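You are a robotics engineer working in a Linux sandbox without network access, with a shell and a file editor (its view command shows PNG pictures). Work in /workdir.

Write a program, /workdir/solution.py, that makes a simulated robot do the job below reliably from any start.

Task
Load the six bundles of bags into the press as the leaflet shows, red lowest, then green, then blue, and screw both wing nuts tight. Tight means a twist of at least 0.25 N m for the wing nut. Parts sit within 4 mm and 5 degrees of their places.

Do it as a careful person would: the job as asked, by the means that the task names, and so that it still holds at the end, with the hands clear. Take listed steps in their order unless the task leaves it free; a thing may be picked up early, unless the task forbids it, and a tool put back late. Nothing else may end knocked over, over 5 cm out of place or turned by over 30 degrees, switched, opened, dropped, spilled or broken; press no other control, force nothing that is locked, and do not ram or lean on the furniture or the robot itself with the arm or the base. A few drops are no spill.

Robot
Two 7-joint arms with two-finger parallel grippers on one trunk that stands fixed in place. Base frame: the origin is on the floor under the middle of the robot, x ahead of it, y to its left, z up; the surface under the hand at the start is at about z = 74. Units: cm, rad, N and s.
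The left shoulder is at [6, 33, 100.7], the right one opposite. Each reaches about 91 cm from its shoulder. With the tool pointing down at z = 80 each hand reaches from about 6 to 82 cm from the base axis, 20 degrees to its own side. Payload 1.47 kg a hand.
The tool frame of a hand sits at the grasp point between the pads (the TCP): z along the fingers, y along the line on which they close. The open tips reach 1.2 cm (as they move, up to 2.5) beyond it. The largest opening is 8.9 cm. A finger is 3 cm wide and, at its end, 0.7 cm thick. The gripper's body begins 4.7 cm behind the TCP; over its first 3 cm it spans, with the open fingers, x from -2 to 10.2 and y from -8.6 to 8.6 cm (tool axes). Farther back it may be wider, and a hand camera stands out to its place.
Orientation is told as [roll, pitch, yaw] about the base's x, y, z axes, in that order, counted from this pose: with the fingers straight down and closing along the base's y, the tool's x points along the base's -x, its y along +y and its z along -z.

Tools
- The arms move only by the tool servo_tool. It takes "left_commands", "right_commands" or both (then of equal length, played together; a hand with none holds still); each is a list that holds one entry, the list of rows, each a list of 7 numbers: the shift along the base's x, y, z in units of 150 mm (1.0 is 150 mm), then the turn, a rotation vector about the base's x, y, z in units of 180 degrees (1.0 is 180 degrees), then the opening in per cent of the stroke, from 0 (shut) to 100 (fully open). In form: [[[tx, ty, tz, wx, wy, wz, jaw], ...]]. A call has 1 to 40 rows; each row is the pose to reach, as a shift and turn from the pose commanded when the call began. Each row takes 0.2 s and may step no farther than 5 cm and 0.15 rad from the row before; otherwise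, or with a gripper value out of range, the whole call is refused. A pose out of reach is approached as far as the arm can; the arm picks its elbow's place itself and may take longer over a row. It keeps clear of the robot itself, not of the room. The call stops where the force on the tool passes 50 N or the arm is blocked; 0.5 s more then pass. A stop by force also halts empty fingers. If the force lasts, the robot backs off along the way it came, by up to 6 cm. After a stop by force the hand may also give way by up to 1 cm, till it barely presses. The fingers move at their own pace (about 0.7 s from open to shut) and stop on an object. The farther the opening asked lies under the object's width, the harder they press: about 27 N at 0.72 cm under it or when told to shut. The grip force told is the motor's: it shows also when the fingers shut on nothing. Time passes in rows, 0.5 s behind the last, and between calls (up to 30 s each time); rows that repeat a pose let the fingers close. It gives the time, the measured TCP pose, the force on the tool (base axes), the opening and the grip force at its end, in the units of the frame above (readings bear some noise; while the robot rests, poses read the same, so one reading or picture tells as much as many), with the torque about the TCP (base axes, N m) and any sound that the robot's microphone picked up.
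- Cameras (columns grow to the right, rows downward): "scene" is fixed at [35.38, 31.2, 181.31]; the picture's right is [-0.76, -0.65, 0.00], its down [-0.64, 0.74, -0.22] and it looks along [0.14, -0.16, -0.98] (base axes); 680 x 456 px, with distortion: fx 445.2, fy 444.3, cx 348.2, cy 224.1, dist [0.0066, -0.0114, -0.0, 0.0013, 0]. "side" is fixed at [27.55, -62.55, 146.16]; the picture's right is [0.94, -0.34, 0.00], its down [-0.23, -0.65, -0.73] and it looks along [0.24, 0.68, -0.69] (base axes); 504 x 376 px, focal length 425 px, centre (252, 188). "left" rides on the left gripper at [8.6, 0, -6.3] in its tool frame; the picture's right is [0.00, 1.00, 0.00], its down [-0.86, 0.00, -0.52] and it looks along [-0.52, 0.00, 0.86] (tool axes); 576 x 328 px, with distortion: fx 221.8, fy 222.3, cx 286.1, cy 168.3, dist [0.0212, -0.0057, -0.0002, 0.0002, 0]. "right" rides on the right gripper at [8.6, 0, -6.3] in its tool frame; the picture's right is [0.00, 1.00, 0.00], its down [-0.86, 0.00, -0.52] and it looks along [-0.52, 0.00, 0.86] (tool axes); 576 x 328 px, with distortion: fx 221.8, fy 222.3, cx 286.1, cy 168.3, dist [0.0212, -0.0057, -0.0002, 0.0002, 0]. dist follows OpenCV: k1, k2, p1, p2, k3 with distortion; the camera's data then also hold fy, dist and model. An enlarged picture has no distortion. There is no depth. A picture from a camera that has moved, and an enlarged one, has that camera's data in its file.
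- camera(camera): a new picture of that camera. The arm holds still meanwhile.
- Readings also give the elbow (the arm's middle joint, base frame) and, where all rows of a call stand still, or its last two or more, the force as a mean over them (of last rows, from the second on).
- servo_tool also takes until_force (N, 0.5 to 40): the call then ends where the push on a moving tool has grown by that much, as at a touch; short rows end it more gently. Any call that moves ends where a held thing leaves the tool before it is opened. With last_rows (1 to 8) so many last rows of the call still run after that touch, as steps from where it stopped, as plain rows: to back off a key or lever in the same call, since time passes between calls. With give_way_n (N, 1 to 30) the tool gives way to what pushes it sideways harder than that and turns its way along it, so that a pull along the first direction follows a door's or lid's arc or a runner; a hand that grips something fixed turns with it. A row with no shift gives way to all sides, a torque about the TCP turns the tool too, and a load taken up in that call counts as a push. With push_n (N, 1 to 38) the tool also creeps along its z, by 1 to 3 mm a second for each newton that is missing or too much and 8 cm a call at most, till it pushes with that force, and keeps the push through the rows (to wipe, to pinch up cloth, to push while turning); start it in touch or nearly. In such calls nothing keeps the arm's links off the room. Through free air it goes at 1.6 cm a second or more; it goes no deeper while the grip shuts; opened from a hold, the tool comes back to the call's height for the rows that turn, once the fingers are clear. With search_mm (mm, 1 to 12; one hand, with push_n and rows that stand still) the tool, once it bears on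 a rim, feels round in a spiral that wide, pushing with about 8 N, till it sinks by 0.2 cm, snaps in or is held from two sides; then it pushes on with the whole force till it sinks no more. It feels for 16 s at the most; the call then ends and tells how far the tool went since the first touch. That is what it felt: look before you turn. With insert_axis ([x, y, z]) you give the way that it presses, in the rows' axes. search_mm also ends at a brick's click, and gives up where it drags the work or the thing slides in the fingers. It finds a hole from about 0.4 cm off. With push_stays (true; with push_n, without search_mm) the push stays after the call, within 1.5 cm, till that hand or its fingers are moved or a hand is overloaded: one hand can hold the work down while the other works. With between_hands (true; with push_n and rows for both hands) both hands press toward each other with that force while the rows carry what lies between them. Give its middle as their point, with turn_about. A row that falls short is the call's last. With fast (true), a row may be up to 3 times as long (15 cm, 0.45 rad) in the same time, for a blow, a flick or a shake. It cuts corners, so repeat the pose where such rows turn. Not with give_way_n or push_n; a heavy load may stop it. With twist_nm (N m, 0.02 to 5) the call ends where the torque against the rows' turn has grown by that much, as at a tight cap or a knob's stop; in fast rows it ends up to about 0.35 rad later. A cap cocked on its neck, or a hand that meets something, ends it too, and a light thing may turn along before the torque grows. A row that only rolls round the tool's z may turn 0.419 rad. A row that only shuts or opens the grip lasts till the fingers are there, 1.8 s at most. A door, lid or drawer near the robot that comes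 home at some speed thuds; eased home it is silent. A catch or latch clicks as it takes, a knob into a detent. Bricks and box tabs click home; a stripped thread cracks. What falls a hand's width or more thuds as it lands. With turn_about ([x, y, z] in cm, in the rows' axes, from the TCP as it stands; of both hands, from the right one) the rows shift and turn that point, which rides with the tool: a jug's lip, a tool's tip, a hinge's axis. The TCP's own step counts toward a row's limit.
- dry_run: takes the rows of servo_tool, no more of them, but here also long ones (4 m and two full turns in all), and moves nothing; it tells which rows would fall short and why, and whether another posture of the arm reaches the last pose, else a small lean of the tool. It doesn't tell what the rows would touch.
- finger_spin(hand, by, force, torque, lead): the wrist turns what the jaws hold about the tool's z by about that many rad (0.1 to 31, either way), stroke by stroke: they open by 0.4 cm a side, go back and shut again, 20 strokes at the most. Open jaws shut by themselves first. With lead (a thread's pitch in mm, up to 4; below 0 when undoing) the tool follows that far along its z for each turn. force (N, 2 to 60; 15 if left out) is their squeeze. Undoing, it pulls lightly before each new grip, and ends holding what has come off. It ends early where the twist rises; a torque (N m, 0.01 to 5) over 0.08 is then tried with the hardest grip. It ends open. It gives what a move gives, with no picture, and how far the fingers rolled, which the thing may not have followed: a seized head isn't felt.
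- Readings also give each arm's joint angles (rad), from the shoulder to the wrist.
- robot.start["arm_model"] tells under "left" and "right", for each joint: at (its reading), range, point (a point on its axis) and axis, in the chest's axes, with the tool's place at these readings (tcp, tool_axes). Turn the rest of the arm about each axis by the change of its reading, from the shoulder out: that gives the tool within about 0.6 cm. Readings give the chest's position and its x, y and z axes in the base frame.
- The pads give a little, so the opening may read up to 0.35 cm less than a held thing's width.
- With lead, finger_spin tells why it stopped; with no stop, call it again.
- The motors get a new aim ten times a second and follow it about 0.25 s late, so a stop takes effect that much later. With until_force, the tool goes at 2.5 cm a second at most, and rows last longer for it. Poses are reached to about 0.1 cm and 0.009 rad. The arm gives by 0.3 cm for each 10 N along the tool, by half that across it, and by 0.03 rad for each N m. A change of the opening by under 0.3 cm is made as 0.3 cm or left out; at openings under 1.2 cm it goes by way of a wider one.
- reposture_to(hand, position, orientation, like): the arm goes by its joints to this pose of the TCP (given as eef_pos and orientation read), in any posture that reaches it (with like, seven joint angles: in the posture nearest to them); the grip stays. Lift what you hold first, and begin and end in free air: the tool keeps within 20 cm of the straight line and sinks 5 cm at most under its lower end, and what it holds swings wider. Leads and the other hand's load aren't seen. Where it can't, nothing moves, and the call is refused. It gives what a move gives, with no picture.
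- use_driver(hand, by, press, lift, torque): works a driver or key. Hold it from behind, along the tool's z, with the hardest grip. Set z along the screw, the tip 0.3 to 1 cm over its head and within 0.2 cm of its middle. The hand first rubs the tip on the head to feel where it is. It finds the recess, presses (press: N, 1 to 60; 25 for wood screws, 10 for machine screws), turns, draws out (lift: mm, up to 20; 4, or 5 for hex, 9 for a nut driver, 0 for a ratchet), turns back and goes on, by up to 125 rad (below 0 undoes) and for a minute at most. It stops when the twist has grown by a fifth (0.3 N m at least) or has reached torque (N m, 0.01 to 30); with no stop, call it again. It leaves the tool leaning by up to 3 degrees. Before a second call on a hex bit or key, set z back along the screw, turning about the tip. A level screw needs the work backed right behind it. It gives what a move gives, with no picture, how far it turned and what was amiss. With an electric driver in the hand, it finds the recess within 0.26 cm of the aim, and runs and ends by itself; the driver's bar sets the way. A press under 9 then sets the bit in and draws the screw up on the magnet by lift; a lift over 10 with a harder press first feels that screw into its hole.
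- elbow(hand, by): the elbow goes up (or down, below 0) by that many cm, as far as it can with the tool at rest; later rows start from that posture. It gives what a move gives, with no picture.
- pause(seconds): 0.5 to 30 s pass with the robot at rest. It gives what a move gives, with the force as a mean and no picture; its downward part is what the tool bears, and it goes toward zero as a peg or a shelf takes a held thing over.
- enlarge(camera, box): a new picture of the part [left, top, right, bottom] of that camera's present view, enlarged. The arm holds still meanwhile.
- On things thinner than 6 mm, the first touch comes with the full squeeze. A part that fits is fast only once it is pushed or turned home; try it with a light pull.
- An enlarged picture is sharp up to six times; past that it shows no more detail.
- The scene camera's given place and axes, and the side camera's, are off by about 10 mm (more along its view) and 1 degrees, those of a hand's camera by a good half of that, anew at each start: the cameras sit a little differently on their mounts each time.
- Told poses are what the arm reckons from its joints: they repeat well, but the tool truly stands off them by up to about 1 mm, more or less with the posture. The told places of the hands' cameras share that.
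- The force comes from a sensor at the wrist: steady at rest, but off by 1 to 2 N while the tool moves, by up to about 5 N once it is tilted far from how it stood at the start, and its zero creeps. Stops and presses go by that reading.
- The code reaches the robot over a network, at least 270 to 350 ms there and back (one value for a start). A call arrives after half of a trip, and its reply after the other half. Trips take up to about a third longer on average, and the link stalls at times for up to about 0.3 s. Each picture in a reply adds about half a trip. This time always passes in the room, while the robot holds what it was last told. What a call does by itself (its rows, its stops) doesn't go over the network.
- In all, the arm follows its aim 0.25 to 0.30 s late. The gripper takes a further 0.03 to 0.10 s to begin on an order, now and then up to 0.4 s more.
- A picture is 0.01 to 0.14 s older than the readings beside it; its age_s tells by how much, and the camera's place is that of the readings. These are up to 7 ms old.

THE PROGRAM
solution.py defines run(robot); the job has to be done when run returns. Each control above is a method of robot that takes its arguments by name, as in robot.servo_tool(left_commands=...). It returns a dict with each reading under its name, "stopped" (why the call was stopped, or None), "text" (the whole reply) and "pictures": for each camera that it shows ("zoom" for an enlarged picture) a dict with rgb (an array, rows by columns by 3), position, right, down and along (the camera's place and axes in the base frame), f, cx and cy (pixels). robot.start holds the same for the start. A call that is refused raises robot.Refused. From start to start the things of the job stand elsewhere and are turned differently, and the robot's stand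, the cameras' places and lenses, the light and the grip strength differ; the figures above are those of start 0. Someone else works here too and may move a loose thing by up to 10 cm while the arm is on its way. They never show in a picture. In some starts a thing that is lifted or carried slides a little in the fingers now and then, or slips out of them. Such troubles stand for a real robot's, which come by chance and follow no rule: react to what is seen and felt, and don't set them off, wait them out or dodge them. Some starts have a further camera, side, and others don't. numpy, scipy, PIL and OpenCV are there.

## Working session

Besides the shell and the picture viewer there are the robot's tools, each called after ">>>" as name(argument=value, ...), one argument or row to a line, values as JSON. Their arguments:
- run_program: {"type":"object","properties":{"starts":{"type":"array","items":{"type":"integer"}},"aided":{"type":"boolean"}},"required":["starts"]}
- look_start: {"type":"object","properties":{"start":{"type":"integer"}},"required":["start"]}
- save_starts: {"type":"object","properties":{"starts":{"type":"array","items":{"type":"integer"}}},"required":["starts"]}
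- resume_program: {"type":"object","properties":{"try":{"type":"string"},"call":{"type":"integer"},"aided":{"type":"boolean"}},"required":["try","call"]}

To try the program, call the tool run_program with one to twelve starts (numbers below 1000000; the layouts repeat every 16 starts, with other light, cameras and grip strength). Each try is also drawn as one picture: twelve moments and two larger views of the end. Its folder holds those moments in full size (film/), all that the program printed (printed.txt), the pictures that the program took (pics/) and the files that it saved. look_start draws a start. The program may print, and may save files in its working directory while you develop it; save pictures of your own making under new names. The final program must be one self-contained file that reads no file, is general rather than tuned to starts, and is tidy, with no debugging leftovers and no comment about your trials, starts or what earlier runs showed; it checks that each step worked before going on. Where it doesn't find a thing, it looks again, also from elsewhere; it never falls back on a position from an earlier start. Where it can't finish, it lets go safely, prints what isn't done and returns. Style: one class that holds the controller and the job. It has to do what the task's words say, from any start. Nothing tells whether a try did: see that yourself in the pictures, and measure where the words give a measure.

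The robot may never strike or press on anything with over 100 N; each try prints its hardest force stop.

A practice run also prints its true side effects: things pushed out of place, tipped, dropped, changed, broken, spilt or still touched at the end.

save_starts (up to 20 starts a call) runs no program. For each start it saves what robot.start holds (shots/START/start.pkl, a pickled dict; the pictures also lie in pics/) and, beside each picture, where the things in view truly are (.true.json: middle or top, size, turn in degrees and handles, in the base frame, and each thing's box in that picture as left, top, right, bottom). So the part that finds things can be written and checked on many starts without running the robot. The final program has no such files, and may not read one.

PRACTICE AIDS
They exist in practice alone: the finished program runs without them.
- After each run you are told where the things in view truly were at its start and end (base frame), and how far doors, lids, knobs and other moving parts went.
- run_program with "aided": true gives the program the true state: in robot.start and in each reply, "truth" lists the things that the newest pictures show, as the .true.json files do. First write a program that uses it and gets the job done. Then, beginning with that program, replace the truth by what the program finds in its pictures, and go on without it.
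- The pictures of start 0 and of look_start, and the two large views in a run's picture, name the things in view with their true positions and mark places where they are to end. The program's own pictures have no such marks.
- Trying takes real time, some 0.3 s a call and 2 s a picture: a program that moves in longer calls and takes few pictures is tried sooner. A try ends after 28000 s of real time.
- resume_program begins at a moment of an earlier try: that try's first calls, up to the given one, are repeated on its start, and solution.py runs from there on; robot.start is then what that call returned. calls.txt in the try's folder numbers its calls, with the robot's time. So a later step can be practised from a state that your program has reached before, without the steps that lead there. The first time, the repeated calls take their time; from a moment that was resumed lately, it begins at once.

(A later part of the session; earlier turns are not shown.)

>>> run_program(
  starts=[33,36,37,39,41,42,43,45,46,47],
  aided=true,
)

```text
start 33: the program ran to its end; ended at 2447 s after 1152 calls; force stops 0; side effects: none; picture: runs/022_start33/film.png
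truly, at the start (base frame, cm): press bed middle [64.5, 4.2, 83.1], turned -90.0 degrees; red banded bundle middle [62.0, 36.4, 75.1], turned -85.0 degrees; red banded bundle middle [84.5, -28.6, 75.1], turned 66.0 degrees; press board middle [42.2, 35.5, 74.8], turned 129.0 degrees; green banded bundle middle [74.7, 8.0, 75.1], turned -178.0 degrees; green banded bundle middle [64.5, 26.4, 75.1], turned -8.0 degrees; press board middle [37.5, -16.9, 74.8], turned -48.0 degrees; blue banded bundle middle [63.2, 44.2, 75.1], turned 90.0 degrees; blue banded bundle middle [63.2, -34.2, 75.1], turned -96.0 degrees; top board middle [42.7, 14.1, 75.1], turned 12.0 degrees; press beam middle [74.1, 28.3, 74.8], turned -89.0 degrees; rubber buffer middle [47.5, 0.2, 74.9], turned 123.0 degrees; rubber buffer middle [62.3, -21.2, 74.9], turned 19.0 degrees; washer middle [74.9, -10.3, 75.9], turned -91.0 degrees; washer middle [74.7, -16.3, 75.9], turned -91.0 degrees; wing nut middle [54.7, -10.6, 74.9], turned 112.0 degrees
truly, at the end (base frame, cm): press bed middle [64.5, 4.2, 83.1], turned -90.0 degrees; red banded bundle middle [64.4, 0.5, 77.1], turned 90.0 degrees; red banded bundle middle [64.5, 7.9, 77.1], turned 90.0 degrees; press board middle [64.6, 4.1, 81.9], turned 90.0 degrees; green banded bundle middle [64.4, 7.9, 80.0], turned 90.0 degrees; green banded bundle middle [64.5, 0.7, 80.0], turned 89.0 degrees; press board middle [64.5, 4.2, 79.0], turned 90.0 degrees; blue banded bundle middle [64.6, 0.5, 82.9], turned 89.0 degrees; blue banded bundle middle [64.6, 7.7, 83.0], turned -90.0 degrees; top board middle [64.5, 4.1, 85.2], turned -90.0 degrees; press beam middle [64.6, 4.1, 87.1], turned -90.0 degrees; rubber buffer middle [64.5, 12.9,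 88.9], turned 141.0 degrees; rubber buffer middle [64.4, -4.6, 88.8], turned -82.0 degrees; washer middle [64.6, 13.0, 89.9], turned -141.0 degrees; washer middle [64.6, -4.6, 89.9], turned -83.0 degrees; wing nut middle [64.5, -4.6, 91.2], turned -15.0 degrees
Trouble: stopped in row 6 (right hand): the held thing left the tool; the commanded pose is now the measured one.
Trouble: the nut has rolled.
on=orientation.tolist(), like=end.tolist())
              ^^^^^^^^^^^^^^^^^^^^^^^^^^^^^^^^^^^^^^^^^^^^^^^^^^^^
  File "solution.py", line 776, in call
    self.state = control(**arguments)
                 ~~~~~~~^^^^^^^^^^^^^
  File "solution.py", line 1815, in g
    if s.n > s.limit: raise RuntimeError('call limit')
                      ^^^^^^^^^^^^^^^^^^^^^^^^^^^^^^^^
RuntimeError: call limit

calls 1151 time 2443.7

start 36: the program ran to its end; ended at 763 s after 321 calls; force stops 0; side effects: none; picture: runs/022_start36/film.png
truly, at the start (base frame, cm): press bed middle [61.1, 3.1, 83.1], turned -95.0 degrees; red banded bundle middle [62.7, 40.6, 75.1], turned -54.0 degrees; red banded bundle middle [64.5, -20.8, 75.1], turned -90.0 degrees; press board middle [35.8, 23.7, 74.8], turned 60.0 degrees; green banded bundle middle [84.0, -30.5, 75.1], turned 158.0 degrees; green banded bundle middle [60.0, 29.2, 75.1], turned -103.0 degrees; press board middle [39.1, -19.5, 74.8], turned -171.0 degrees; blue banded bundle middle [61.8, 20.1, 75.1], turned -88.0 degrees; blue banded bundle middle [74.4, -38.7, 75.1], turned -178.0 degrees; top board middle [37.8, -0.3, 75.1], turned 27.0 degrees; press beam middle [73.4, 34.4, 74.8], turned -89.0 degrees; rubber buffer middle [84.6, 31.4, 74.9], turned 9.0 degrees; rubber buffer middle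 [73.2, 8.6, 74.9], turned -118.0 degrees; washer middle [73.0, -9.0, 75.9], turned -88.0 degrees; washer middle [73.2, -15.0, 75.9], turned -88.0 degrees; wing nut middle [62.8, -27.1, 74.9], turned -38.0 degrees
truly, at the end (base frame, cm): press bed middle [61.1, 3.1, 83.1], turned -95.0 degrees; red banded bundle middle [61.4, 6.8, 77.1], turned -95.0 degrees; red banded bundle middle [60.8, -0.5, 77.1], turned -95.0 degrees; press board middle [49.0, 14.7, 75.7], turned 70.0 degrees; green banded bundle middle [61.5, 6.8, 80.1], turned 85.0 degrees; green banded bundle middle [60.8, -0.5, 80.1], turned 85.0 degrees; press board middle [61.1, 3.1, 79.0], turned -95.0 degrees; blue banded bundle middle [70.8, 19.1, 75.1], turned -88.0 degrees; blue banded bundle middle [36.0, -16.0, 75.1], turned -93.0 degrees; top board middle [37.8, -0.3, 75.1], turned 27.0 degrees; press beam middle [73.4, 34.4, 74.8], turned -89.0 degrees; rubber buffer middle [84.6, 31.4, 74.9], turned 9.0 degrees; rubber buffer middle [51.0, -4.0, 74.9], turned -32.0 degrees; washer middle [73.0, -9.0, 75.9], turned -88.0 degrees; washer middle [73.2, -15.0, 75.9], turned -88.0 degrees; wing nut middle [62.8, -27.1, 74.9], turned -38.0 degrees
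Trouble: the blue bundle is not where it was.
Trouble: the blue bundle is not in the fingers.
Trouble: stopped (left hand): the held thing left the tool; the commanded pose is now the measured one.
Trouble: the fingers don't fit around the board.
Trouble: the fingers don't fit around the board.
Trouble: the fingers don't fit around the board.
Trouble: the fingers don't fit around the board.
Trouble: the fingers don't fit around the board.
Trouble: the fingers don't fit around the board.
Trouble: the fingers don't fit around the board.
Trouble: the fingers don't fit around the board.
Giving up, as the fingers don't fit around the board. Not done: loading the board layer, loading the blue bundle layer, loading the top board layer, loading the beam layer, loading the buffer layer, loading the washer layer, loading the nut layer, tightening the wing nuts.
calls 320 time 763.3

start 37: the program ran to its end; ended at 1515 s after 633 calls; force stops 0; side effects: none; picture: runs/022_start37/film.png
truly, at the start (base frame, cm): press bed middle [62.0, 3.7, 83.1], turned -90.0 degrees; red banded bundle middle [62.6, 38.1, 75.1], turned -79.0 degrees; red banded bundle middle [66.0, -21.0, 75.1], turned -98.0 degrees; press board middle [39.9, 28.6, 74.8], turned -122.0 degrees; green banded bundle middle [62.1, -12.6, 75.1], turned -100.0 degrees; green banded bundle middle [64.5, 29.8, 75.1], turned -87.0 degrees; press board middle [42.4, -21.2, 74.8], turned -151.0 degrees; blue banded bundle middle [62.5, 20.7, 75.1], turned 64.0 degrees; blue banded bundle middle [62.5, -29.4, 75.1], turned -78.0 degrees; top board middle [44.8, 3.1, 75.1], turned -75.0 degrees; press beam middle [74.8, 29.9, 74.8], turned -95.0 degrees; rubber buffer middle [72.4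, 4.9, 74.9], turned 152.0 degrees; rubber buffer middle [72.5, -1.5, 74.9], turned -103.0 degrees; washer middle [74.6, -11.3, 75.9], turned -90.0 degrees; washer middle [74.6, -17.3, 75.9], turned -90.0 degrees; wing nut middle [64.8, -41.6, 74.9], turned 21.0 degrees
truly, at the end (base frame, cm): press bed middle [62.0, 3.7, 83.1], turned -90.0 degrees; red banded bundle middle [62.1, 7.3, 77.1], turned -90.0 degrees; red banded bundle middle [62.1, 0.0, 77.1], turned -90.0 degrees; press board middle [62.1, 3.7, 82.0], turned -90.0 degrees; green banded bundle middle [62.0, 7.4, 80.1], turned -90.0 degrees; green banded bundle middle [62.1, 0.0, 80.1], turned -90.0 degrees; press board middle [62.0, 3.7, 79.0], turned 90.0 degrees; blue banded bundle middle [62.0, 7.3, 83.1], turned 90.0 degrees; blue banded bundle middle [62.0, 0.0, 83.1], turned 90.0 degrees; top board middle [62.1, 3.6, 85.3], turned 90.0 degrees; press beam middle [62.1, 3.6, 87.3], turned 90.0 degrees; rubber buffer middle [62.1, -5.0, 89.0], turned -58.0 degrees; rubber buffer middle [62.1, 12.4, 89.0], turned -109.0 degrees; washer middle [62.0, 12.6, 90.0], turned -119.0 degrees; washer middle [62.1, -5.2, 90.0], turned -85.0 degrees; wing nut middle [43.8, 3.2, 74.8], turned 147.0 degrees
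Trouble: the buffer is not where it was.
Trouble: stopped in row 8 (left hand): the held thing left the tool; the commanded pose is now the measured one.
Trouble: stopped in row 6 (left hand): the held thing left the tool; the commanded pose is now the measured one.
Trouble: the buffer is not where it was.
solution.py:1528: UserWarning: Gimbal lock detected. Setting third angle to zero since it is not possible to uniquely determine all angles.
  self.travel(arm, way.path[0])
Trouble: the nut has rolled.
Trouble: stopped in row 4 (left hand): the held thing left the tool; the commanded pose is now the measured one.
Trouble: the nut is not where it was.
Trouble: the nut is not where it was.
Trouble: the nut is not where it was.
Trouble: the nut has rolled.
Trouble: the nut is not where it was.
Trouble: the nut is not where it was.
Trouble: the nut is not where it was.
Giving up, as the nut is not where it was. Not done: loading the nut layer, tightening the wing nuts.
calls 633 time 1514.9

start 39: the program ran to its end; ended at 2398 s after 1151 calls; force stops 0; side effects: none; picture: runs/022_start39/film.png
truly, at the start (base frame, cm): press bed middle [64.9, 4.2, 83.1], turned -92.0 degrees; red banded bundle middle [85.3, 39.0, 75.1], turned 120.0 degrees; red banded bundle middle [64.8, -12.2, 75.1], turned -109.0 degrees; press board middle [42.4, 26.3, 74.8], turned -151.0 degrees; green banded bundle middle [88.6, -29.4, 75.1], turned 7.0 degrees; green banded bundle middle [65.3, 41.3, 75.1], turned 109.0 degrees; press board middle [47.6, -20.5, 74.8], turned 92.0 degrees; blue banded bundle middle [62.7, 24.6, 75.1], turned -90.0 degrees; blue banded bundle middle [64.6, -26.3, 75.1], turned -51.0 degrees; top board middle [48.0, 3.8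, 75.1], turned -93.0 degrees; press beam middle [74.2, 29.2, 74.8], turned -90.0 degrees; rubber buffer middle [60.7, 33.5, 74.9], turned 180.0 degrees; rubber buffer middle [76.1, -1.9, 74.9], turned -75.0 degrees; washer middle [74.6, -11.3, 75.9], turned -90.0 degrees; washer middle [74.6, -17.3, 75.9], turned -90.0 degrees; wing nut middle [63.7, -36.6, 74.9], turned 27.0 degrees
truly, at the end (base frame, cm): press bed middle [64.9, 4.2, 83.1], turned -92.0 degrees; red banded bundle middle [64.8, 0.6, 77.1], turned 88.0 degrees; red banded bundle middle [65.0, 7.9, 77.1], turned -93.0 degrees; press board middle [64.9, 4.2, 79.0], turned 88.0 degrees; green banded bundle middle [65.0, 7.9, 80.0], turned 88.0 degrees; green banded bundle middle [64.8, 0.5, 80.0], turned 88.0 degrees; press board middle [64.9, 4.2, 81.9], turned -92.0 degrees; blue banded bundle middle [64.7, 0.7, 83.0], turned -92.0 degrees; blue banded bundle middle [64.9, 7.8, 82.9], turned -92.0 degrees; top board middle [64.8, 4.2, 85.2], turned -92.0 degrees; press beam middle [64.9, 4.2, 87.1], turned -92.0 degrees; rubber buffer middle [64.6, -4.6, 88.9], turned 125.0 degrees; rubber buffer middle [65.1, 13.0, 88.8], turned -126.0 degrees; washer middle [65.1, 13.0, 89.9], turned -111.0 degrees; washer middle [64.5, -4.5, 89.9], turned -85.0 degrees; wing nut middle [65.2, 13.0, 91.2], turned -72.0 degrees
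Trouble: the top board does not go down to its place.
Trouble: the nut has rolled.
Trouble: the nut has rolled.
ptions)
    ~~~~~~~~~^^^^^^^^^^^^^^^^^^^^^^^^^^^^^^^^^^^^^^^^^^^^^^^^^^^^^^^^^^^^^^^^^^^^^^^^^^^^^^^^^^^^^^^^^
  File "solution.py", line 776, in call
    self.state = control(**arguments)
                 ~~~~~~~^^^^^^^^^^^^^
  File "solution.py", line 1815, in g
    if s.n > s.limit: raise RuntimeError('call limit')
                      ^^^^^^^^^^^^^^^^^^^^^^^^^^^^^^^^
RuntimeError: call limit

calls 1151 time 2396.5

start 41: the program ran to its end; ended at 1436 s after 603 calls; force stops 0; side effects: none; picture: runs/022_start41/film.png
truly, at the start (base frame, cm): press bed middle [60.8, 4.4, 83.1], turned -89.0 degrees; red banded bundle middle [65.6, 37.1, 75.1], turned 101.0 degrees; red banded bundle middle [60.8, -25.4, 75.1], turned 1.0 degrees; press board middle [48.1, 32.4, 74.8], turned -79.0 degrees; green banded bundle middle [61.4, -15.0, 75.1], turned -110.0 degrees; green banded bundle middle [65.6, 24.4, 75.1], turned -97.0 degrees; press board middle [40.1, -21.6, 74.8], turned -53.0 degrees; blue banded bundle middle [87.8, 36.6, 75.1], turned -157.0 degrees; blue banded bundle middle [83.1, -30.7, 75.1], turned 160.0 degrees; top board middle [38.9, 4.9, 75.1], turned 63.0 degrees; press beam middle [74.2, 29.2, 74.8], turned -90.0 degrees; rubber buffer middle [71.6, 10.0, 74.9], turned 168.0 degrees; rubber buffer middle [89.2, -21.0, 74.9], turned 103.0 degrees; washer middle [74.6, -11.3, 75.9], turned -90.0 degrees; washer middle [74.6, -17.3, 75.9], turned -90.0 degrees; wing nut middle [58.6, -35.9, 74.9], turned -49.0 degrees
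truly, at the end (base frame, cm): press bed middle [60.8, 4.4, 83.1], turned -89.0 degrees; red banded bundle middle [61.0, 0.8, 77.1], turned 91.0 degrees; red banded bundle middle [60.8, 8.1, 77.1], turned -89.0 degrees; press board middle [60.9, 4.4, 79.0], turned 91.0 degrees; green banded bundle middle [60.8, 0.8, 80.1], turned 91.0 degrees; green banded bundle middle [60.9, 8.1, 80.1], turned -90.0 degrees; press board middle [60.8, 4.4, 82.0], turned 91.0 degrees; blue banded bundle middle [60.8, 0.7, 83.1], turned 91.0 degrees; blue banded bundle middle [60.7, 8.0, 83.1], turned 91.0 degrees; top board middle [60.9, 4.3, 85.3], turned 91.0 degrees; press beam middle [60.8, 4.4, 87.3], turned 91.0 degrees; rubber buffer middle [61.0, -4.3, 89.0], turned -26.0 degrees; rubber buffer middle [60.7, 13.2, 89.0], turned 163.0 degrees; washer middle [60.7, 13.3, 90.0], turned -126.0 degrees; washer middle [61.0, -4.5, 90.0], turned -84.0 degrees; wing nut middle [60.7, 13.2, 92.2], turned 131.0 degrees
Trouble: the nut is not where it was.
Trouble: stopped (right hand): the held thing left the tool; the commanded pose is now the measured one.
Trouble: the nut is not where it was.
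Trouble: the nut is not where it was.
Trouble: the nut is not where it was.
Trouble: the nut is not where it was.
Trouble: the nut is not where it was.
Trouble: the nut is not where it was.
Trouble: the nut is not where it was.
Trouble: the nut is not where it was.
Giving up, as the nut is not where it was. Not done: loading the nut layer, tightening the wing nuts.
calls 603 time 1435.6

start 42: the program ran to its end; ended at 2264 s after 1151 calls; force stops 0; side effects: none; picture: runs/022_start42/film.png
truly, at the start (base frame, cm): press bed middle [63.4, 2.9, 83.1], turned -89.0 degrees; red banded bundle middle [61.4, 39.1, 75.1], turned -155.0 degrees; red banded bundle middle [60.7, -24.7, 75.1], turned -77.0 degrees; press board middle [43.4, 30.4, 74.8], turned 172.0 degrees; green banded bundle middle [63.4, -16.9, 75.1], turned -87.0 degrees; green banded bundle middle [62.1, 28.4, 75.1], turned -87.0 degrees; press board middle [35.0, -7.4, 74.8], turned -93.0 degrees; blue banded bundle middle [63.7, 18.7, 75.1], turned -98.0 degrees; blue banded bundle middle [64.4, -37.1, 75.1], turned -55.0 degrees; top board middle [39.8, 12.8, 75.1], turned -176.0 degrees; press beam middle [73.6, 30.3, 74.8], turned -94.0 degrees; rubber buffer middle [73.5, 9.1, 74.9], turned 6.0 degrees; rubber buffer middle [51.5, -14.5, 74.9], turned -178.0 degrees; washer middle [73.6, -16.8, 75.9], turned -89.0 degrees; washer middle [73.6, -22.8, 75.9], turned -89.0 degrees; wing nut middle [81.8, -26.8, 74.9], turned 50.0 degrees
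truly, at the end (base frame, cm): press bed middle [63.4, 2.9, 83.1], turned -89.0 degrees; red banded bundle middle [63.6, -0.6, 77.1], turned 91.0 degrees; red banded bundle middle [63.3, 6.6, 77.1], turned -89.0 degrees; press board middle [63.4, 2.9, 81.9], turned -88.0 degrees; green banded bundle middle [63.3, -0.7, 80.0], turned -89.0 degrees; green banded bundle middle [63.2, 6.6, 80.0], turned 91.0 degrees; press board middle [63.3, 2.9, 79.0], turned -89.0 degrees; blue banded bundle middle [63.5, -0.7, 83.0], turned -89.0 degrees; blue banded bundle middle [63.2, 6.5, 83.0], turned 91.0 degrees; top board middle [63.4, 2.8, 85.2], turned 91.0 degrees; press beam middle [63.4, 2.8, 87.2], turned 92.0 degrees; rubber buffer middle [63.1, 11.8, 88.9], turned -6.0 degrees; rubber buffer middle [63.6, -5.9, 88.9], turned -126.0 degrees; washer middle [63.1, 11.8, 89.9], turned -85.0 degrees; washer middle [63.6, -5.9, 89.9], turned -58.0 degrees; wing nut middle [63.6, -5.9, 91.3], turned 151.0 degrees
Trouble: the nut has rolled.
Trouble: the nut has rolled.
ptions)
    ~~~~~~~~~^^^^^^^^^^^^^^^^^^^^^^^^^^^^^^^^^^^^^^^^^^^^^^^^^^^^^^^^^^^^^^^^^^^^^^^^^^^^^^^^^^^^^^^^^
  File "solution.py", line 776, in call
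    self.state = control(**arguments)
                 ~~~~~~~^^^^^^^^^^^^^
  File "solution.py", line 1815, in g
    if s.n > s.limit: raise RuntimeError('call limit')
                      ^^^^^^^^^^^^^^^^^^^^^^^^^^^^^^^^
RuntimeError: call limit

calls 1151 time 2262.6

start 43: the program ran to its end; ended at 2336 s after 1151 calls; force stops 0; side effects: none; picture: runs/022_start43/film.png
truly, at the start (base frame, cm): press bed middle [63.3, 4.2, 83.1], turned -87.0 degrees; red banded bundle middle [54.5, 40.0, 75.1], turned -98.0 degrees; red banded bundle middle [39.4, -26.8, 75.1], turned 100.0 degrees; press board middle [35.7, 22.9, 74.8], turned -152.0 degrees; green banded bundle middle [64.5, -13.8, 75.1], turned 23.0 degrees; green banded bundle middle [63.4, 31.5, 75.1], turned -101.0 degrees; press board middle [43.1, -11.3, 74.8], turned -180.0 degrees; blue banded bundle middle [62.9, 21.7, 75.1], turned -98.0 degrees; blue banded bundle middle [52.3, -32.0, 75.1], turned -135.0 degrees; top board middle [40.4, 5.6, 75.1], turned 4.0 degrees; press beam middle [74.2, 30.3, 74.8], turned -83.0 degrees; rubber buffer middle [73.7, 16.2, 74.9], turned 75.0 degrees; rubber buffer middle [73.8, 10.5, 74.9], turned 16.0 degrees; washer middle [73.6, -14.1, 75.9], turned -91.0 degrees; washer middle [73.5, -20.1, 75.9], turned -91.0 degrees; wing nut middle [53.2, -20.5, 74.9], turned -7.0 degrees
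truly, at the end (base frame, cm): press bed middle [63.3, 4.2, 83.1], turned -87.0 degrees; red banded bundle middle [63.1, 7.9, 77.1], turned 93.0 degrees; red banded bundle middle [63.4, 0.6, 77.1], turned -87.0 degrees; press board middle [63.3, 4.2, 81.9], turned 93.0 degrees; green banded bundle middle [63.1, 7.8, 80.0], turned -87.0 degrees; green banded bundle middle [63.3, 0.6, 80.0], turned 93.0 degrees; press board middle [63.2, 4.1, 79.0], turned 93.0 degrees; blue banded bundle middle [63.2, 7.8, 83.0], turned -87.0 degrees; blue banded bundle middle [63.6, 0.6, 82.9], turned 94.0 degrees; top board middle [63.3, 4.2, 85.2], turned 93.0 degrees; press beam middle [63.3, 4.1, 87.1], turned -87.0 degrees; rubber buffer middle [63.8, -4.5, 88.8], turned -173.0 degrees; rubber buffer middle [62.8, 13.0, 88.9], turned 180.0 degrees; washer middle [63.8, -4.7, 89.8], turned -83.0 degrees; washer middle [62.8, 13.0, 89.9], turned -81.0 degrees; wing nut middle [62.8, 12.9, 91.3], turned 135.0 degrees
Trouble: the buffer is not where it was.
Trouble: the red bundle does not go down to its place.
ptions)
    ~~~~~~~~~^^^^^^^^^^^^^^^^^^^^^^^^^^^^^^^^^^^^^^^^^^^^^^^^^^^^^^^^^^^^^^^^^^^^^^^^^^^^^^^^^^^^^^^^^
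  File "solution.py", line 776, in call
    self.state = control(**arguments)
                 ~~~~~~~^^^^^^^^^^^^^
  File "solution.py", line 1815, in g
    if s.n > s.limit: raise RuntimeError('call limit')
                      ^^^^^^^^^^^^^^^^^^^^^^^^^^^^^^^^
RuntimeError: call limit

calls 1151 time 2334.3

start 45: the program ran to its end; ended at 2454 s after 1153 calls; force stops 0; side effects: none; picture: runs/022_start45/film.png
truly, at the start (base frame, cm): press bed middle [63.3, 4.5, 83.1], turned -92.0 degrees; red banded bundle middle [55.8, 32.3, 75.1], turned 169.0 degrees; red banded bundle middle [68.0, -23.0, 75.1], turned 5.0 degrees; press board middle [39.6, 28.8, 74.8], turned 42.0 degrees; green banded bundle middle [64.1, -11.3, 75.1], turned -98.0 degrees; green banded bundle middle [77.7, 38.9, 75.1], turned -5.0 degrees; press board middle [42.3, -25.2, 74.8], turned -138.0 degrees; blue banded bundle middle [66.2, 23.1, 75.1], turned -88.0 degrees; blue banded bundle middle [59.5, -32.2, 75.1], turned -171.0 degrees; top board middle [42.0, 3.2, 75.1], turned 79.0 degrees; press beam middle [74.7, 21.0, 74.8], turned -90.0 degrees; rubber buffer middle [58.2, -22.1, 74.9], turned 152.0 degrees; rubber buffer middle [74.8, -1.9, 74.9], turned -60.0 degrees; washer middle [74.6, -11.3, 75.9], turned -90.0 degrees; washer middle [74.6, -17.3, 75.9], turned -90.0 degrees; wing nut middle [82.9, -23.1, 74.9], turned -44.0 degrees
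truly, at the end (base frame, cm): press bed middle [63.2, 4.5, 83.1], turned -91.0 degrees; red banded bundle middle [63.3, 8.2, 77.1], turned 89.0 degrees; red banded bundle middle [63.2, 1.0, 77.1], turned -91.0 degrees; press board middle [63.3, 4.5, 81.9], turned -91.0 degrees; green banded bundle middle [63.2, 8.3, 80.0], turned 89.0 degrees; green banded bundle middle [63.3, 1.0, 80.0], turned -91.0 degrees; press board middle [63.2, 4.5, 79.0], turned 89.0 degrees; blue banded bundle middle [63.3, 0.8, 82.9], turned -91.0 degrees; blue banded bundle middle [63.4, 8.1, 83.0], turned -91.0 degrees; top board middle [63.3, 4.6, 85.2], turned 89.0 degrees; press beam middle [63.3, 4.6, 87.2], turned -91.0 degrees; rubber buffer middle [63.0, -4.3, 88.8], turned -167.0 degrees; rubber buffer middle [63.4, 13.4, 88.9], turned -168.0 degrees; washer middle [63.5, 13.4, 89.9], turned -111.0 degrees; washer middle [63.1, -4.3, 89.9], turned -88.0 degrees; wing nut middle [63.0, -4.3, 91.2], turned -5.0 degrees
Trouble: the nut has rolled.
ptions)
    ~~~~~~~~~^^^^^^^^^^^^^^^^^^^^^^^^^^^^^^^^^^^^^^^^^^^^^^^^^^^^^^^^^^^^^^^^^^^^^^^^^^^^^^^^^^^^^^^^^
  File "solution.py", line 776, in call
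    self.state = control(**arguments)
                 ~~~~~~~^^^^^^^^^^^^^
  File "solution.py", line 1815, in g
    if s.n > s.limit: raise RuntimeError('call limit')
                      ^^^^^^^^^^^^^^^^^^^^^^^^^^^^^^^^
RuntimeError: call limit

calls 1151 time 2450.4

start 46: the program ran to its end; ended at 2312 s after 1151 calls; force stops 0; side effects: none; picture: runs/022_start46/film.png
truly, at the start (base frame, cm): press bed middle [60.6, 15.9, 83.1], turned -96.0 degrees; red banded bundle middle [67.7, 48.4, 75.1], turned -65.0 degrees; red banded bundle middle [64.1, -12.5, 75.1], turned -82.0 degrees; press board middle [47.6, 42.9, 74.8], turned -86.0 degrees; green banded bundle middle [65.0, -1.4, 75.1], turned -84.0 degrees; green banded bundle middle [67.1, 40.0, 75.1], turned -90.0 degrees; press board middle [44.2, -10.6, 74.8], turned 173.0 degrees; blue banded bundle middle [62.4, 33.1, 75.1], turned -88.0 degrees; blue banded bundle middle [53.1, -28.0, 75.1], turned 170.0 degrees; top board middle [42.0, 14.7, 75.1], turned -103.0 degrees; press beam middle [85.1, 45.9, 74.8], turned 21.0 degrees; rubber buffer middle [75.4, 25.1, 74.9], turned -17.0 degrees; rubber buffer middle [53.6, 0.3, 74.9], turned -142.0 degrees; washer middle [73.5, -0.5, 75.9], turned -90.0 degrees; washer middle [73.5, -6.5, 75.9], turned -90.0 degrees; wing nut middle [75.4, -30.7, 74.9], turned -177.0 degrees
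truly, at the end (base frame, cm): press bed middle [60.4, 15.9, 83.1], turned -96.0 degrees; red banded bundle middle [60.8, 19.5, 77.1], turned -96.0 degrees; red banded bundle middle [60.1, 12.4, 77.1], turned -96.0 degrees; press board middle [60.4, 16.0, 81.9], turned -96.0 degrees; green banded bundle middle [61.0, 19.6, 80.0], turned -96.0 degrees; green banded bundle middle [60.3, 12.4, 80.0], turned -96.0 degrees; press board middle [60.5, 15.9, 79.0], turned -96.0 degrees; blue banded bundle middle [60.8, 19.6, 83.0], turned -96.0 degrees; blue banded bundle middle [60.1, 12.5, 82.9], turned -96.0 degrees; top board middle [60.4, 15.9, 85.2], turned -96.0 degrees; press beam middle [60.5, 16.0, 87.1], turned 84.0 degrees; rubber buffer middle [61.4, 24.6, 88.9], turned -154.0 degrees; rubber buffer middle [59.6, 7.1, 88.8], turned 160.0 degrees; washer middle [61.4, 24.7, 89.9], turned -117.0 degrees; washer middle [59.6, 7.1, 89.8], turned -70.0 degrees; wing nut middle [61.3, 24.7, 91.3], turned 124.0 degrees
le "solution.py", line 815, in look
    return make_view(self.robot.enlarge(camera=arm.side, box=box)["pictures"]["zoom"], hand @ arm.mount, arm.gain, blockers)
                     ~~~~~~~~~~~~~~~~~~^^^^^^^^^^^^^^^^^^^^^^^^^^
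  File "solution.py", line 1815, in g
    if s.n > s.limit: raise RuntimeError('call limit')
                      ^^^^^^^^^^^^^^^^^^^^^^^^^^^^^^^^
RuntimeError: call limit

calls 1151 time 2311.6

start 47: the program ran to its end; ended at 2345 s after 1152 calls; force stops 0; side effects: none; picture: runs/022_start47/film.png
truly, at the start (base frame, cm): press bed middle [64.3, 4.5, 83.1], turned -85.0 degrees; red banded bundle middle [65.3, 36.4, 75.1], turned -87.0 degrees; red banded bundle middle [77.7, -44.4, 75.1], turned 54.0 degrees; press board middle [38.0, 27.1, 74.8], turned -37.0 degrees; green banded bundle middle [62.9, -12.5, 75.1], turned -79.0 degrees; green banded bundle middle [61.8, 28.7, 75.1], turned -98.0 degrees; press board middle [44.3, -13.1, 74.8], turned 29.0 degrees; blue banded bundle middle [63.3, 21.2, 75.1], turned -86.0 degrees; blue banded bundle middle [82.5, -28.3, 75.1], turned -12.0 degrees; top board middle [41.9, 7.3, 75.1], turned -15.0 degrees; press beam middle [83.1, 37.7, 74.8], turned -23.0 degrees; rubber buffer middle [74.9, 26.7, 74.9], turned 87.0 degrees; rubber buffer middle [74.3, -4.1, 74.9], turned -88.0 degrees; washer middle [74.1, -11.8, 75.9], turned -89.0 degrees; washer middle [74.3, -17.8, 75.9], turned -89.0 degrees; wing nut middle [50.5, -31.1, 74.9], turned -12.0 degrees
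truly, at the end (base frame, cm): press bed middle [64.3, 4.5, 83.1], turned -86.0 degrees; red banded bundle middle [64.1, 8.1, 77.1], turned 95.0 degrees; press board middle [64.3, 4.5, 81.9], turned 94.0 degrees; green banded bundle middle [64.5, 0.8, 80.0], turned -85.0 degrees; green banded bundle middle [63.9, 8.0, 80.0], turned 94.0 degrees; press board middle [64.3, 4.4, 79.0], turned 94.0 degrees; blue banded bundle middle [63.8, 8.2, 83.0], turned -86.0 degrees; blue banded bundle middle [64.4, 0.9, 83.0], turned -85.0 degrees; top board middle [64.4, 4.4, 85.2], turned -86.0 degrees; press beam middle [64.3, 4.5, 87.2], turned -85.0 degrees; rubber buffer middle [65.1, -4.2, 88.9], turned 56.0 degrees; rubber buffer middle [63.6, 13.3, 88.8], turned 121.0 degrees; washer middle [63.7, 13.3, 89.9], turned -122.0 degrees; washer middle [65.0, -4.3, 89.9], turned -80.0 degrees; wing nut middle [63.7, 13.3, 91.3], turned 18.0 degrees; wing nut middle [65.0, -4.3, 91.3], turned 133.0 degrees
Trouble: the nut has rolled.
Trouble: the nut has rolled.
ptions)
    ~~~~~~~~~^^^^^^^^^^^^^^^^^^^^^^^^^^^^^^^^^^^^^^^^^^^^^^^^^^^^^^^^^^^^^^^^^^^^^^^^^^^^^^^^^^^^^^^^^
  File "solution.py", line 776, in call
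    self.state = control(**arguments)
                 ~~~~~~~^^^^^^^^^^^^^
  File "solution.py", line 1815, in g
    if s.n > s.limit: raise RuntimeError('call limit')
                      ^^^^^^^^^^^^^^^^^^^^^^^^^^^^^^^^
RuntimeError: call limit

calls 1151 time 2342.4
```

```bash
cd /workdir; grep "## \(nut height\|twist\|visit\|dump.*\(nut\|tighten\)\)" runs/022_start33/log.txt | sed 's/## //; s/stopped in row \([0-9]*\) ([a-z]* hand): /r\1 /' | cut -c1-70 | tr '\n' ';' | cut -c1-7000
```

```text
dump 469 advance nut;dump 504 advance nut;nut height 0.65 turned 0.0;twist 0.02 at 3.37 False;nut height 0.61 turned 3.37;twist 0.03 at 3.15 False;nut height 0.54 turned 6.52;twist 0.0 at 3.2 False;nut height 0.46 turned 9.72;twist 0.04 at 3.2 False;nut height 0.35 turned 12.91;twist 0.03 at 3.19 False;nut height 0.32 turned 16.1;twist 0.04 at 3.16 False;nut height 0.2 turned 19.26;twist 0.03 at 3.16 False;nut height 0.16 turned 22.42;twist 0.03 at 3.15 False;nut height 0.11 turned 25.57;twist 0.03 at 3.19 False;nut height 0.03 turned 28.76;twist 0.04 at 3.19 False;nut height -0.03 turned 31.95;visit 31.95 False;dump 575 tighten ;nut height 0.79 turned 0.0;twist 0.01 at 1.01 False;nut height 0.78 turned 1.01;twist 0.05 at 3.14 False;nut height 0.68 turned 4.15;twist 0.04 at 3.15 False;nut height 0.62 turned 7.3;twist 0.03 at 3.15 False;nut height 0.51 turned 10.45;twist 0.03 at 3.15 False;nut height 0.47 turned 13.6;twist 0.03 at 3.15 False;nut height 0.37 turned 16.75;twist 0.05 at 3.15 False;nut height 0.33 turned 19.9;twist 0.03 at 3.16 False;nut height 0.24 turned 23.06;twist 0.02 at 3.16 False;nut height 0.14 turned 26.21;twist 0.03 at 3.1 False;nut height 0.1 turned 29.31;twist 0.03 at 3.17 False;nut height 0.0 turned 32.48;visit 32.48 False;dump 651 tighten ;nut height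 -0.1 turned 0.0;twist 0.03 at 3.21 False;nut height -0.15 turned 3.21;twist 0.0 at 3.16 False;nut height -0.26 turned 6.37;visit 6.37 False;dump 672 tighten ;nut height 0.04 turned 0.0;twist 0.08 at 3.16 False;nut height -0.0 turned 3.16;twist 0.11 at 3.12 False;nut height -0.17 turned 6.28;visit 6.28 False;dump 693 tighten ;nut height -0.28 turned 0.0;twist -0.1 at 1.08 True;twist 0.14 at 1.88 None;twist 0.15 at 2.67 None;twist 0.05 at 2.92 r12 the torque grew by the amount asked; the comman;twist 0.06 at 2.92 r3 the torque grew by the amount asked; the command;nut height -0.27 turned 2.92;twist -0.02 at 0.38 True;twist 0.06 at 0.4 r3 the torque grew by the amount asked; the commande;nut height -0.32 turned 3.32;twist 0.08 at 0.38 True;twist -0.01 at 0.39 r3 the torque grew by the amount asked; the comman;nut height -0.29 turned 3.71;twist 0.03 at 0.38 True;twist 0.1 at 0.41 r4 the torque grew by the amount asked; the commande;nut height -0.27 turned 4.12;twist 0.08 at 0.38 True;twist 0.12 at 0.4 r3 the torque grew by the amount asked; the commande;nut height -0.32 turned 4.51;twist 0.08 at 0.39 True;twist 0.1 at 0.41 r3 the torque grew by the amount asked; the commande;nut height -0.32 turned 4.92;twist -0.02 at 0.37 True;twist 0.11 at 0.39 r4 the torque grew by the amount asked; the command;nut height -0.26 turned 5.32;visit 5.32 False;dump 754 tighten ;nut height -0.13 turned 0.0;twist -0.09 at 0.86 True;twist 0.12 at 0.95 r6 the torque grew by the amount asked; the command;twist 0.14 at 0.95 r2 the torque grew by the amount asked; the command;nut height -0.12 turned 0.95;twist 0.03 at 0.39 True;twist 0.08 at 0.4 r3 the torque grew by the amount asked; the commande;nut height -0.12 turned 1.35;twist 0.09 at 0.38 True;twist 0.03 at 0.4 r3 the torque grew by the amount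 asked; the commande;nut height -0.11 turned 1.75;twist 0.07 at 0.38 True;twist 0.05 at 0.39 r3 the torque grew by the amount asked; the command;nut height -0.13 turned 2.14;twist -0.01 at 0.39 True;twist 0.05 at 0.4 r3 the torque grew by the amount asked; the commande;nut height -0.13 turned 2.54;twist 0.14 at 0.39 True;twist 0.08 at 0.4 r3 the torque grew by the amount asked; the commande;nut height -0.13 turned 2.93;twist 0.04 at 0.39 True;twist 0.03 at 0.4 r3 the torque grew by the amount asked; the commande;nut height -0.14 turned 3.33;twist 0.05 at 0.4 True;twist 0.07 at 0.41 r3 the torque grew by the amount asked; the command;nut height -0.12 turned 3.74;twist 0.03 at 0.4 True;twist 0.05 at 0.41 r3 the torque grew by the amount asked; the command;nut height -0.11 turned 4.15;twist 0.09 at 0.39 True;twist 0.06 at 0.4 r3 the torque grew by the amount asked; the commande;nut height -0.13 turned 4.55;twist 0.02 at 0.39 True;twist 0.12 at 0.41 r3 the torque grew by the amount asked; the command;nut height -0.14 turned 4.95;twist 0.05 at 0.4 True;twist 0.08 at 0.41 r3 the torque grew by the amount asked; the command;nut height -0.12 turned 5.36;visit 5.36 False;dump 848 tighten ;nut height -0.34 turned 0.0;twist 0.02 at 0.38 True;twist 0.02 at 0.39 r3 the torque grew by the amount asked; the command;nut height -0.38 turned 0.39;twist 0.01 at 0.37 True;twist 0.1 at 0.4 r3 the torque grew by the amount asked; the commanded;twist 0.1 at 0.4 r3 the torque grew by the amount asked; the commanded;nut height -0.3 turned 0.8;twist 0.06 at 0.38 True;twist 0.06 at 0.4 r3 the torque grew by the amount asked; the commande;nut height -0.27 turned 1.2;twist -0.02 at 0.38 True;twist 0.07 at 0.4 r3 the torque grew by the amount asked; the commande;nut height -0.28 turned 1.6;twist 0.06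 at 0.37 True;twist 0.06 at 0.4 r4 the torque grew by the amount asked; the commande;nut height -0.29 turned 1.99;twist 0.0 at 0.38 True;twist 0.09 at 0.4 r3 the torque grew by the amount asked; the commande;nut height -0.28 turned 2.39;twist 0.05 at 0.37 True;twist 0.01 at 0.39 r3 the torque grew by the amount asked; the command;nut height -0.29 turned 2.78;twist 0.02 at 0.38 True;twist 0.15 at 0.4 r3 the torque grew by the amount asked; the commande;nut height -0.28 turned 3.18;twist -0.01 at 0.38 True;twist 0.15 at 0.41 r3 the torque grew by the amount asked; the command;nut height -0.3 turned 3.59;twist 0.05 at 0.37 True;twist 0.06 at 0.4 r4 the torque grew by the amount asked; the commande;nut height -0.26 turned 3.99;twist 0.03 at 0.37 True;twist 0.04 at 0.4 r3 the torque grew by the amount asked; the commande;nut height -0.31 turned 4.38;twist 0.04 at 0.37 True;twist 0.0 at 0.39 r3 the torque grew by the amount asked; the commande;nut height -0.31 turned 4.77;twist 0.03 at 0.39 True;twist 0.08 at 0.41 r3 the torque grew by the amount asked; the command;nut height -0.29 turned 5.19;visit 5.19 False;dump 949 tighten ;nut height -0.11 turned 0.0;twist 0.09 at 0.38 True;twist 0.04 at 0.39 r3 the torque grew by the amount asked; the command;nut height -0.12 turned 0.39;twist -0.02 at 0.39 True;twist 0.08 at 0.4 r3 the torque grew by the amount asked; the commande;nut height -0.12 turned 0.8;twist 0.04 at 0.39 True;twist 0.05 at 0.4 r3 the torque grew by the amount asked; the commande;nut height -0.11 turned 1.19;twist 0.04 at 0.4 True;twist 0.04 at 0.41 r3 the torque grew by the amount asked; the command;nut height -0.15 turned 1.6;twist 0.02 at 0.39 True;twist 0.11 at 0.41 r3 the torque grew by the amount asked; the command;nut height -0.14 turned 2.01;twist -0.04 at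 0.38 True;twist 0.09 at 0.4 r3 the torque grew by the amount asked; the commande;nut height -0.11 turned 2.4;twist 0.04 at 0.38 True;twist 0.02 at 0.39 r3 the torque grew by the amount asked; the command;nut height -0.12 turned 2.8;twist -0.01 at 0.39 True;twist 0.09 at 0.41 r3 the torque grew by th
```

```bash
cd /workdir; W=230 dev/lg 022_start33 676 726 | grep -v "^##\|enlarge"; head -c 1500 runs/022_start33/calls.txt | head -8; grep -n "^70[0-9] \|^ *70[0-9]" runs/022_start33/calls.txt | head -12 | cut -c1-300
```

```text
677 t=1606.9 l p=[64.73 13. 98.65] F=[-0.7 0.2 0.2] T=[-0.04 -0.12 0.01] gap=5.8 g=0.1
679 {until_force: 2.5} t=1610.9 l p=[64.49 12.95 93.1 ] F=[-0.9 0.3 0.2] T=[-0.06 -0.14 0. ] gap=5.8 g=0.0
680 t=1612.7 l p=[64.52 12.95 93.12] F=[ 0.5 -0.2 0.3] T=[-0.07 -0.19 0.01] gap=1.88 g=25.5
681 {push_n: 2.5, twist_nm: 0.15200000000000002} t=1623.8 l p=[64.55 12.97 93.05] F=[ 1.4 -0.2 2.2] T=[-0.02 -0.19 0.08] gap=1.88 g=24.9
682 t=1625.5 l p=[64.47 12.97 92.99] F=[-0.6 0.2 0.2] T=[-0.05 -0.1 0.01] gap=5.8 g=0.1
683 t=1628.5 l p=[64.51 12.95 93.03] F=[-1. 0.3 0.5] T=[-0.06 -0.17 0.01] gap=5.8 g=0.0
685 {until_force: 2.5} t=1630.2 l p=[64.51 12.98 92.99] F=[-1. -0.1 0.3] T=[-0.02 -0.16 0.02] gap=5.8 g=0.1
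686 t=1632.0 l p=[64.52 12.9 93.02] F=[-0.5 -0.2 0.3] T=[ 0. -0.11 0. ] gap=1.88 g=24.6
687 {push_n: 2.5, twist_nm: 0.15200000000000002} t=1643.5 l p=[64.54 12.96 92.92] F=[-0.7 0.1 2.8] T=[-0.08 -0.13 0.13] gap=1.76 g=21.7
688 t=1645.2 l p=[64.53 12.97 92.89] F=[-0.8 0.3 0.1] T=[-0.06 -0.13 0.01] gap=5.84 g=0.1
689 t=1648.2 l p=[64.52 12.94 92.84] F=[-1. 0.3 0.2] T=[-0.06 -0.17 0.01] gap=5.84 g=0.0
691 {until_force: 2.5} t=1650.9 l p=[64.5 12.91 92.94] F=[-0.6 0.3 0.2] T=[-0.07 -0.1 0.01] gap=5.84 g=0.2
692 t=1653.0 l p=[64.53 12.97 98.53] F=[-0.7 0.4 0.4] T=[-0.08 -0.12 0.01] gap=5.84 g=0.1
693 t=1657.7 l p=[ 64.74 12.85 104.12] F=[-0.6 0.4 -0.1] T=[-0.07 -0.12 0.01] gap=5.84 g=0.1
694 reposture_to {hand: left} t=1660.7 l p=[ 29.97 33.03 110.03] F=[-0.9 0.1 0.3] T=[-0.03 -0.15 0.01] gap=5.84 g=0.1
695 reposture_to {hand: right} t=1663.4 r p=[ 60.9 -6.37 103.91] F=[1.7 0.4 0.3] T=[-0.03 0.26 0. ] gap=5.75 g=0.0
696 t=1665.1 r p=[64.41 -4.79 98.61] F=[1.5 0. 0.6] T=[0.03 0.24 0. ] gap=5.75 g=0.0
698 t=1668.1 r p=[64.47 -4.77 98.65] F=[1.2 0.2 0.6] T=[0.01 0.21 0. ] gap=5.75 g=0.0
700 {until_force: 2.5} t=1672.1 r p=[64.52 -4.68 92.82] F=[1.4 0. 0.5] T=[0.03 0.23 0. ] gap=5.75 g=0.1
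701 t=1673.8 r p=[64.53 -4.65 92.82] F=[1.9 0.4 0.3] T=[0.01 0.25 0. ] gap=1.88 g=28.2
702 {push_n: 2.5, twist_nm: 0.15200000000000002} t=1678.0 r p=[64.49 -4.67 92.77] F=[1.8 0.6 0.7] T=[ 0.08 0.25 -0.1 ] gap=1.76 g=24.7 STOP stopped in row 13 (right hand): the torque grew by the amount asked; the commanded pose is
703 {push_n: 2.5, twist_nm: 0.48} t=1685.7 r p=[64.46 -4.63 92.75] F=[ 0.9 -0.1 2.9] T=[0.05 0.16 0.14] gap=1.76 g=24.8
704 {push_n: 2.5, twist_nm: 0.24} t=1693.4 r p=[64.46 -4.58 92.73] F=[0.9 2.6 2.4] T=[0.05 0.21 0.15] gap=1.76 g=25.2
705 {push_n: 2.5, twist_nm: 0.23} t=1696.8 r p=[64.47 -4.58 92.72] F=[1.4 1.8 1.2] T=[0.03 0.2 0.05] gap=1.76 g=25.7 STOP stopped in row 12 (right hand): the torque grew by the amount asked; the commanded pose is now the measured 
706 {push_n: 2.5, twist_nm: 0.33} t=1698.1 r p=[64.49 -4.59 92.72] F=[1.7 0.7 1.1] T=[-0.02 0.25 0.06] gap=1.76 g=25.2 STOP stopped in row 3 (right hand): the torque grew by the amount asked; the commanded pose is now the measured
707 t=1699.8 r p=[64.48 -4.6 92.72] F=[1.4 0.1 0.6] T=[0.02 0.25 0. ] gap=5.8 g=0.0
708 t=1702.8 r p=[64.46 -4.58 92.68] F=[ 1.2 0.2 -0.2] T=[0.01 0.21 0. ] gap=5.8 g=0.0
710 {until_force: 2.5} t=1705.2 r p=[64.51 -4.6 92.83] F=[ 0.9 -0.3 0.4] T=[0.07 0.16 0.01] gap=5.8 g=0.1
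711 t=1707.0 r p=[64.52 -4.6 92.86] F=[1.2 0.5 0.5] T=[0.09 0.14 0. ] gap=1.88 g=24.8
712 {push_n: 2.5, twist_nm: 0.15200000000000002} t=1709.3 r p=[64.55 -4.63 92.82] F=[0.8 0.4 1. ] T=[ 0.03 0.21 -0.01] gap=1.76 g=22.5 STOP stopped in row 6 (right hand): the torque grew by the amount asked; the commanded pose is 
713 {push_n: 2.5, twist_nm: 0.4} t=1710.8 r p=[64.54 -4.62 92.81] F=[0.9 0.6 0.4] T=[0.01 0.22 0.07] gap=1.76 g=23.5 STOP stopped in row 3 (right hand): the torque grew by the amount asked; the commanded pose is now the measured o
714 t=1712.6 r p=[64.53 -4.63 92.81] F=[1. 0. 0.2] T=[0.02 0.18 0. ] gap=5.84 g=0.0
715 t=1713.9 r p=[64.53 -4.63 92.81] F=[0.9 0.1 0.4] T=[0.02 0.17 0. ] gap=5.84 g=0.0
717 {until_force: 2.5} t=1716.2 r p=[64.63 -4.61 92.79] F=[1.3 0. 0.9] T=[0.04 0.22 0. ] gap=5.84 g=0.0
718 t=1718.0 r p=[64.64 -4.62 92.81] F=[1.5 0. 0.4] T=[0.03 0.23 0.06] gap=1.88 g=27.8
719 {push_n: 2.5, twist_nm: 0.15200000000000002} t=1720.3 r p=[64.52 -4.6 92.78] F=[0. 0.4 1.3] T=[0.01 0.27 0.08] gap=1.76 g=24.7 STOP stopped in row 6 (right hand): the torque grew by the amount asked; the commanded pose is now 
720 {push_n: 2.5, twist_nm: 0.3} t=1721.7 r p=[64.53 -4.61 92.78] F=[0.9 0.5 0.8] T=[ 0.07 0.27 -0.01] gap=1.76 g=24.9 STOP stopped in row 3 (right hand): the torque grew by the amount asked; the commanded pose is now the measured
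721 t=1723.4 r p=[64.53 -4.62 92.78] F=[ 1.6 -0.1 0.2] T=[0.04 0.27 0. ] gap=5.8 g=0.2
722 t=1724.8 r p=[64.53 -4.62 92.77] F=[1.4 0.2 0.4] T=[0. 0.23 0. ] gap=5.8 g=0.1
724 {until_force: 2.5} t=1727.2 r p=[64.52 -4.58 92.8 ] F=[1.3 0.2 0.3] T=[0. 0.21 0.01] gap=5.8 g=0.1
725 t=1728.9 r p=[64.52 -4.61 92.79] F=[ 1. -0.4 0.3] T=[0.01 0.22 0.01] gap=1.88 g=23.5
726 {push_n: 2.5, twist_nm: 0.15200000000000002} t=1731.2 r p=[64.51 -4.6 92.75] F=[0.4 0.3 0.3] T=[-0.05 0.28 0.04] gap=1.76 g=20.2 STOP stopped in row 6 (right hand): the torque grew by the amount asked; the commanded pose is no
1 3.9 s reposture_to
2 7.5 s reposture_to
3 9.1 s reposture_to
4 9.5 s camera
5 13.8 s reposture_to
6 16.9 s reposture_to
7 17.3 s camera
8 21.3 s reposture_to
700:700 1672.1 s servo_tool
701:701 1673.8 s servo_tool
702:702 1678.0 s servo_tool
703:703 1685.7 s servo_tool
704:704 1693.4 s servo_tool
705:705 1696.8 s servo_tool
706:706 1698.1 s servo_tool
707:707 1699.8 s servo_tool
708:708 1702.8 s servo_tool
709:709 1703.2 s enlarge
```

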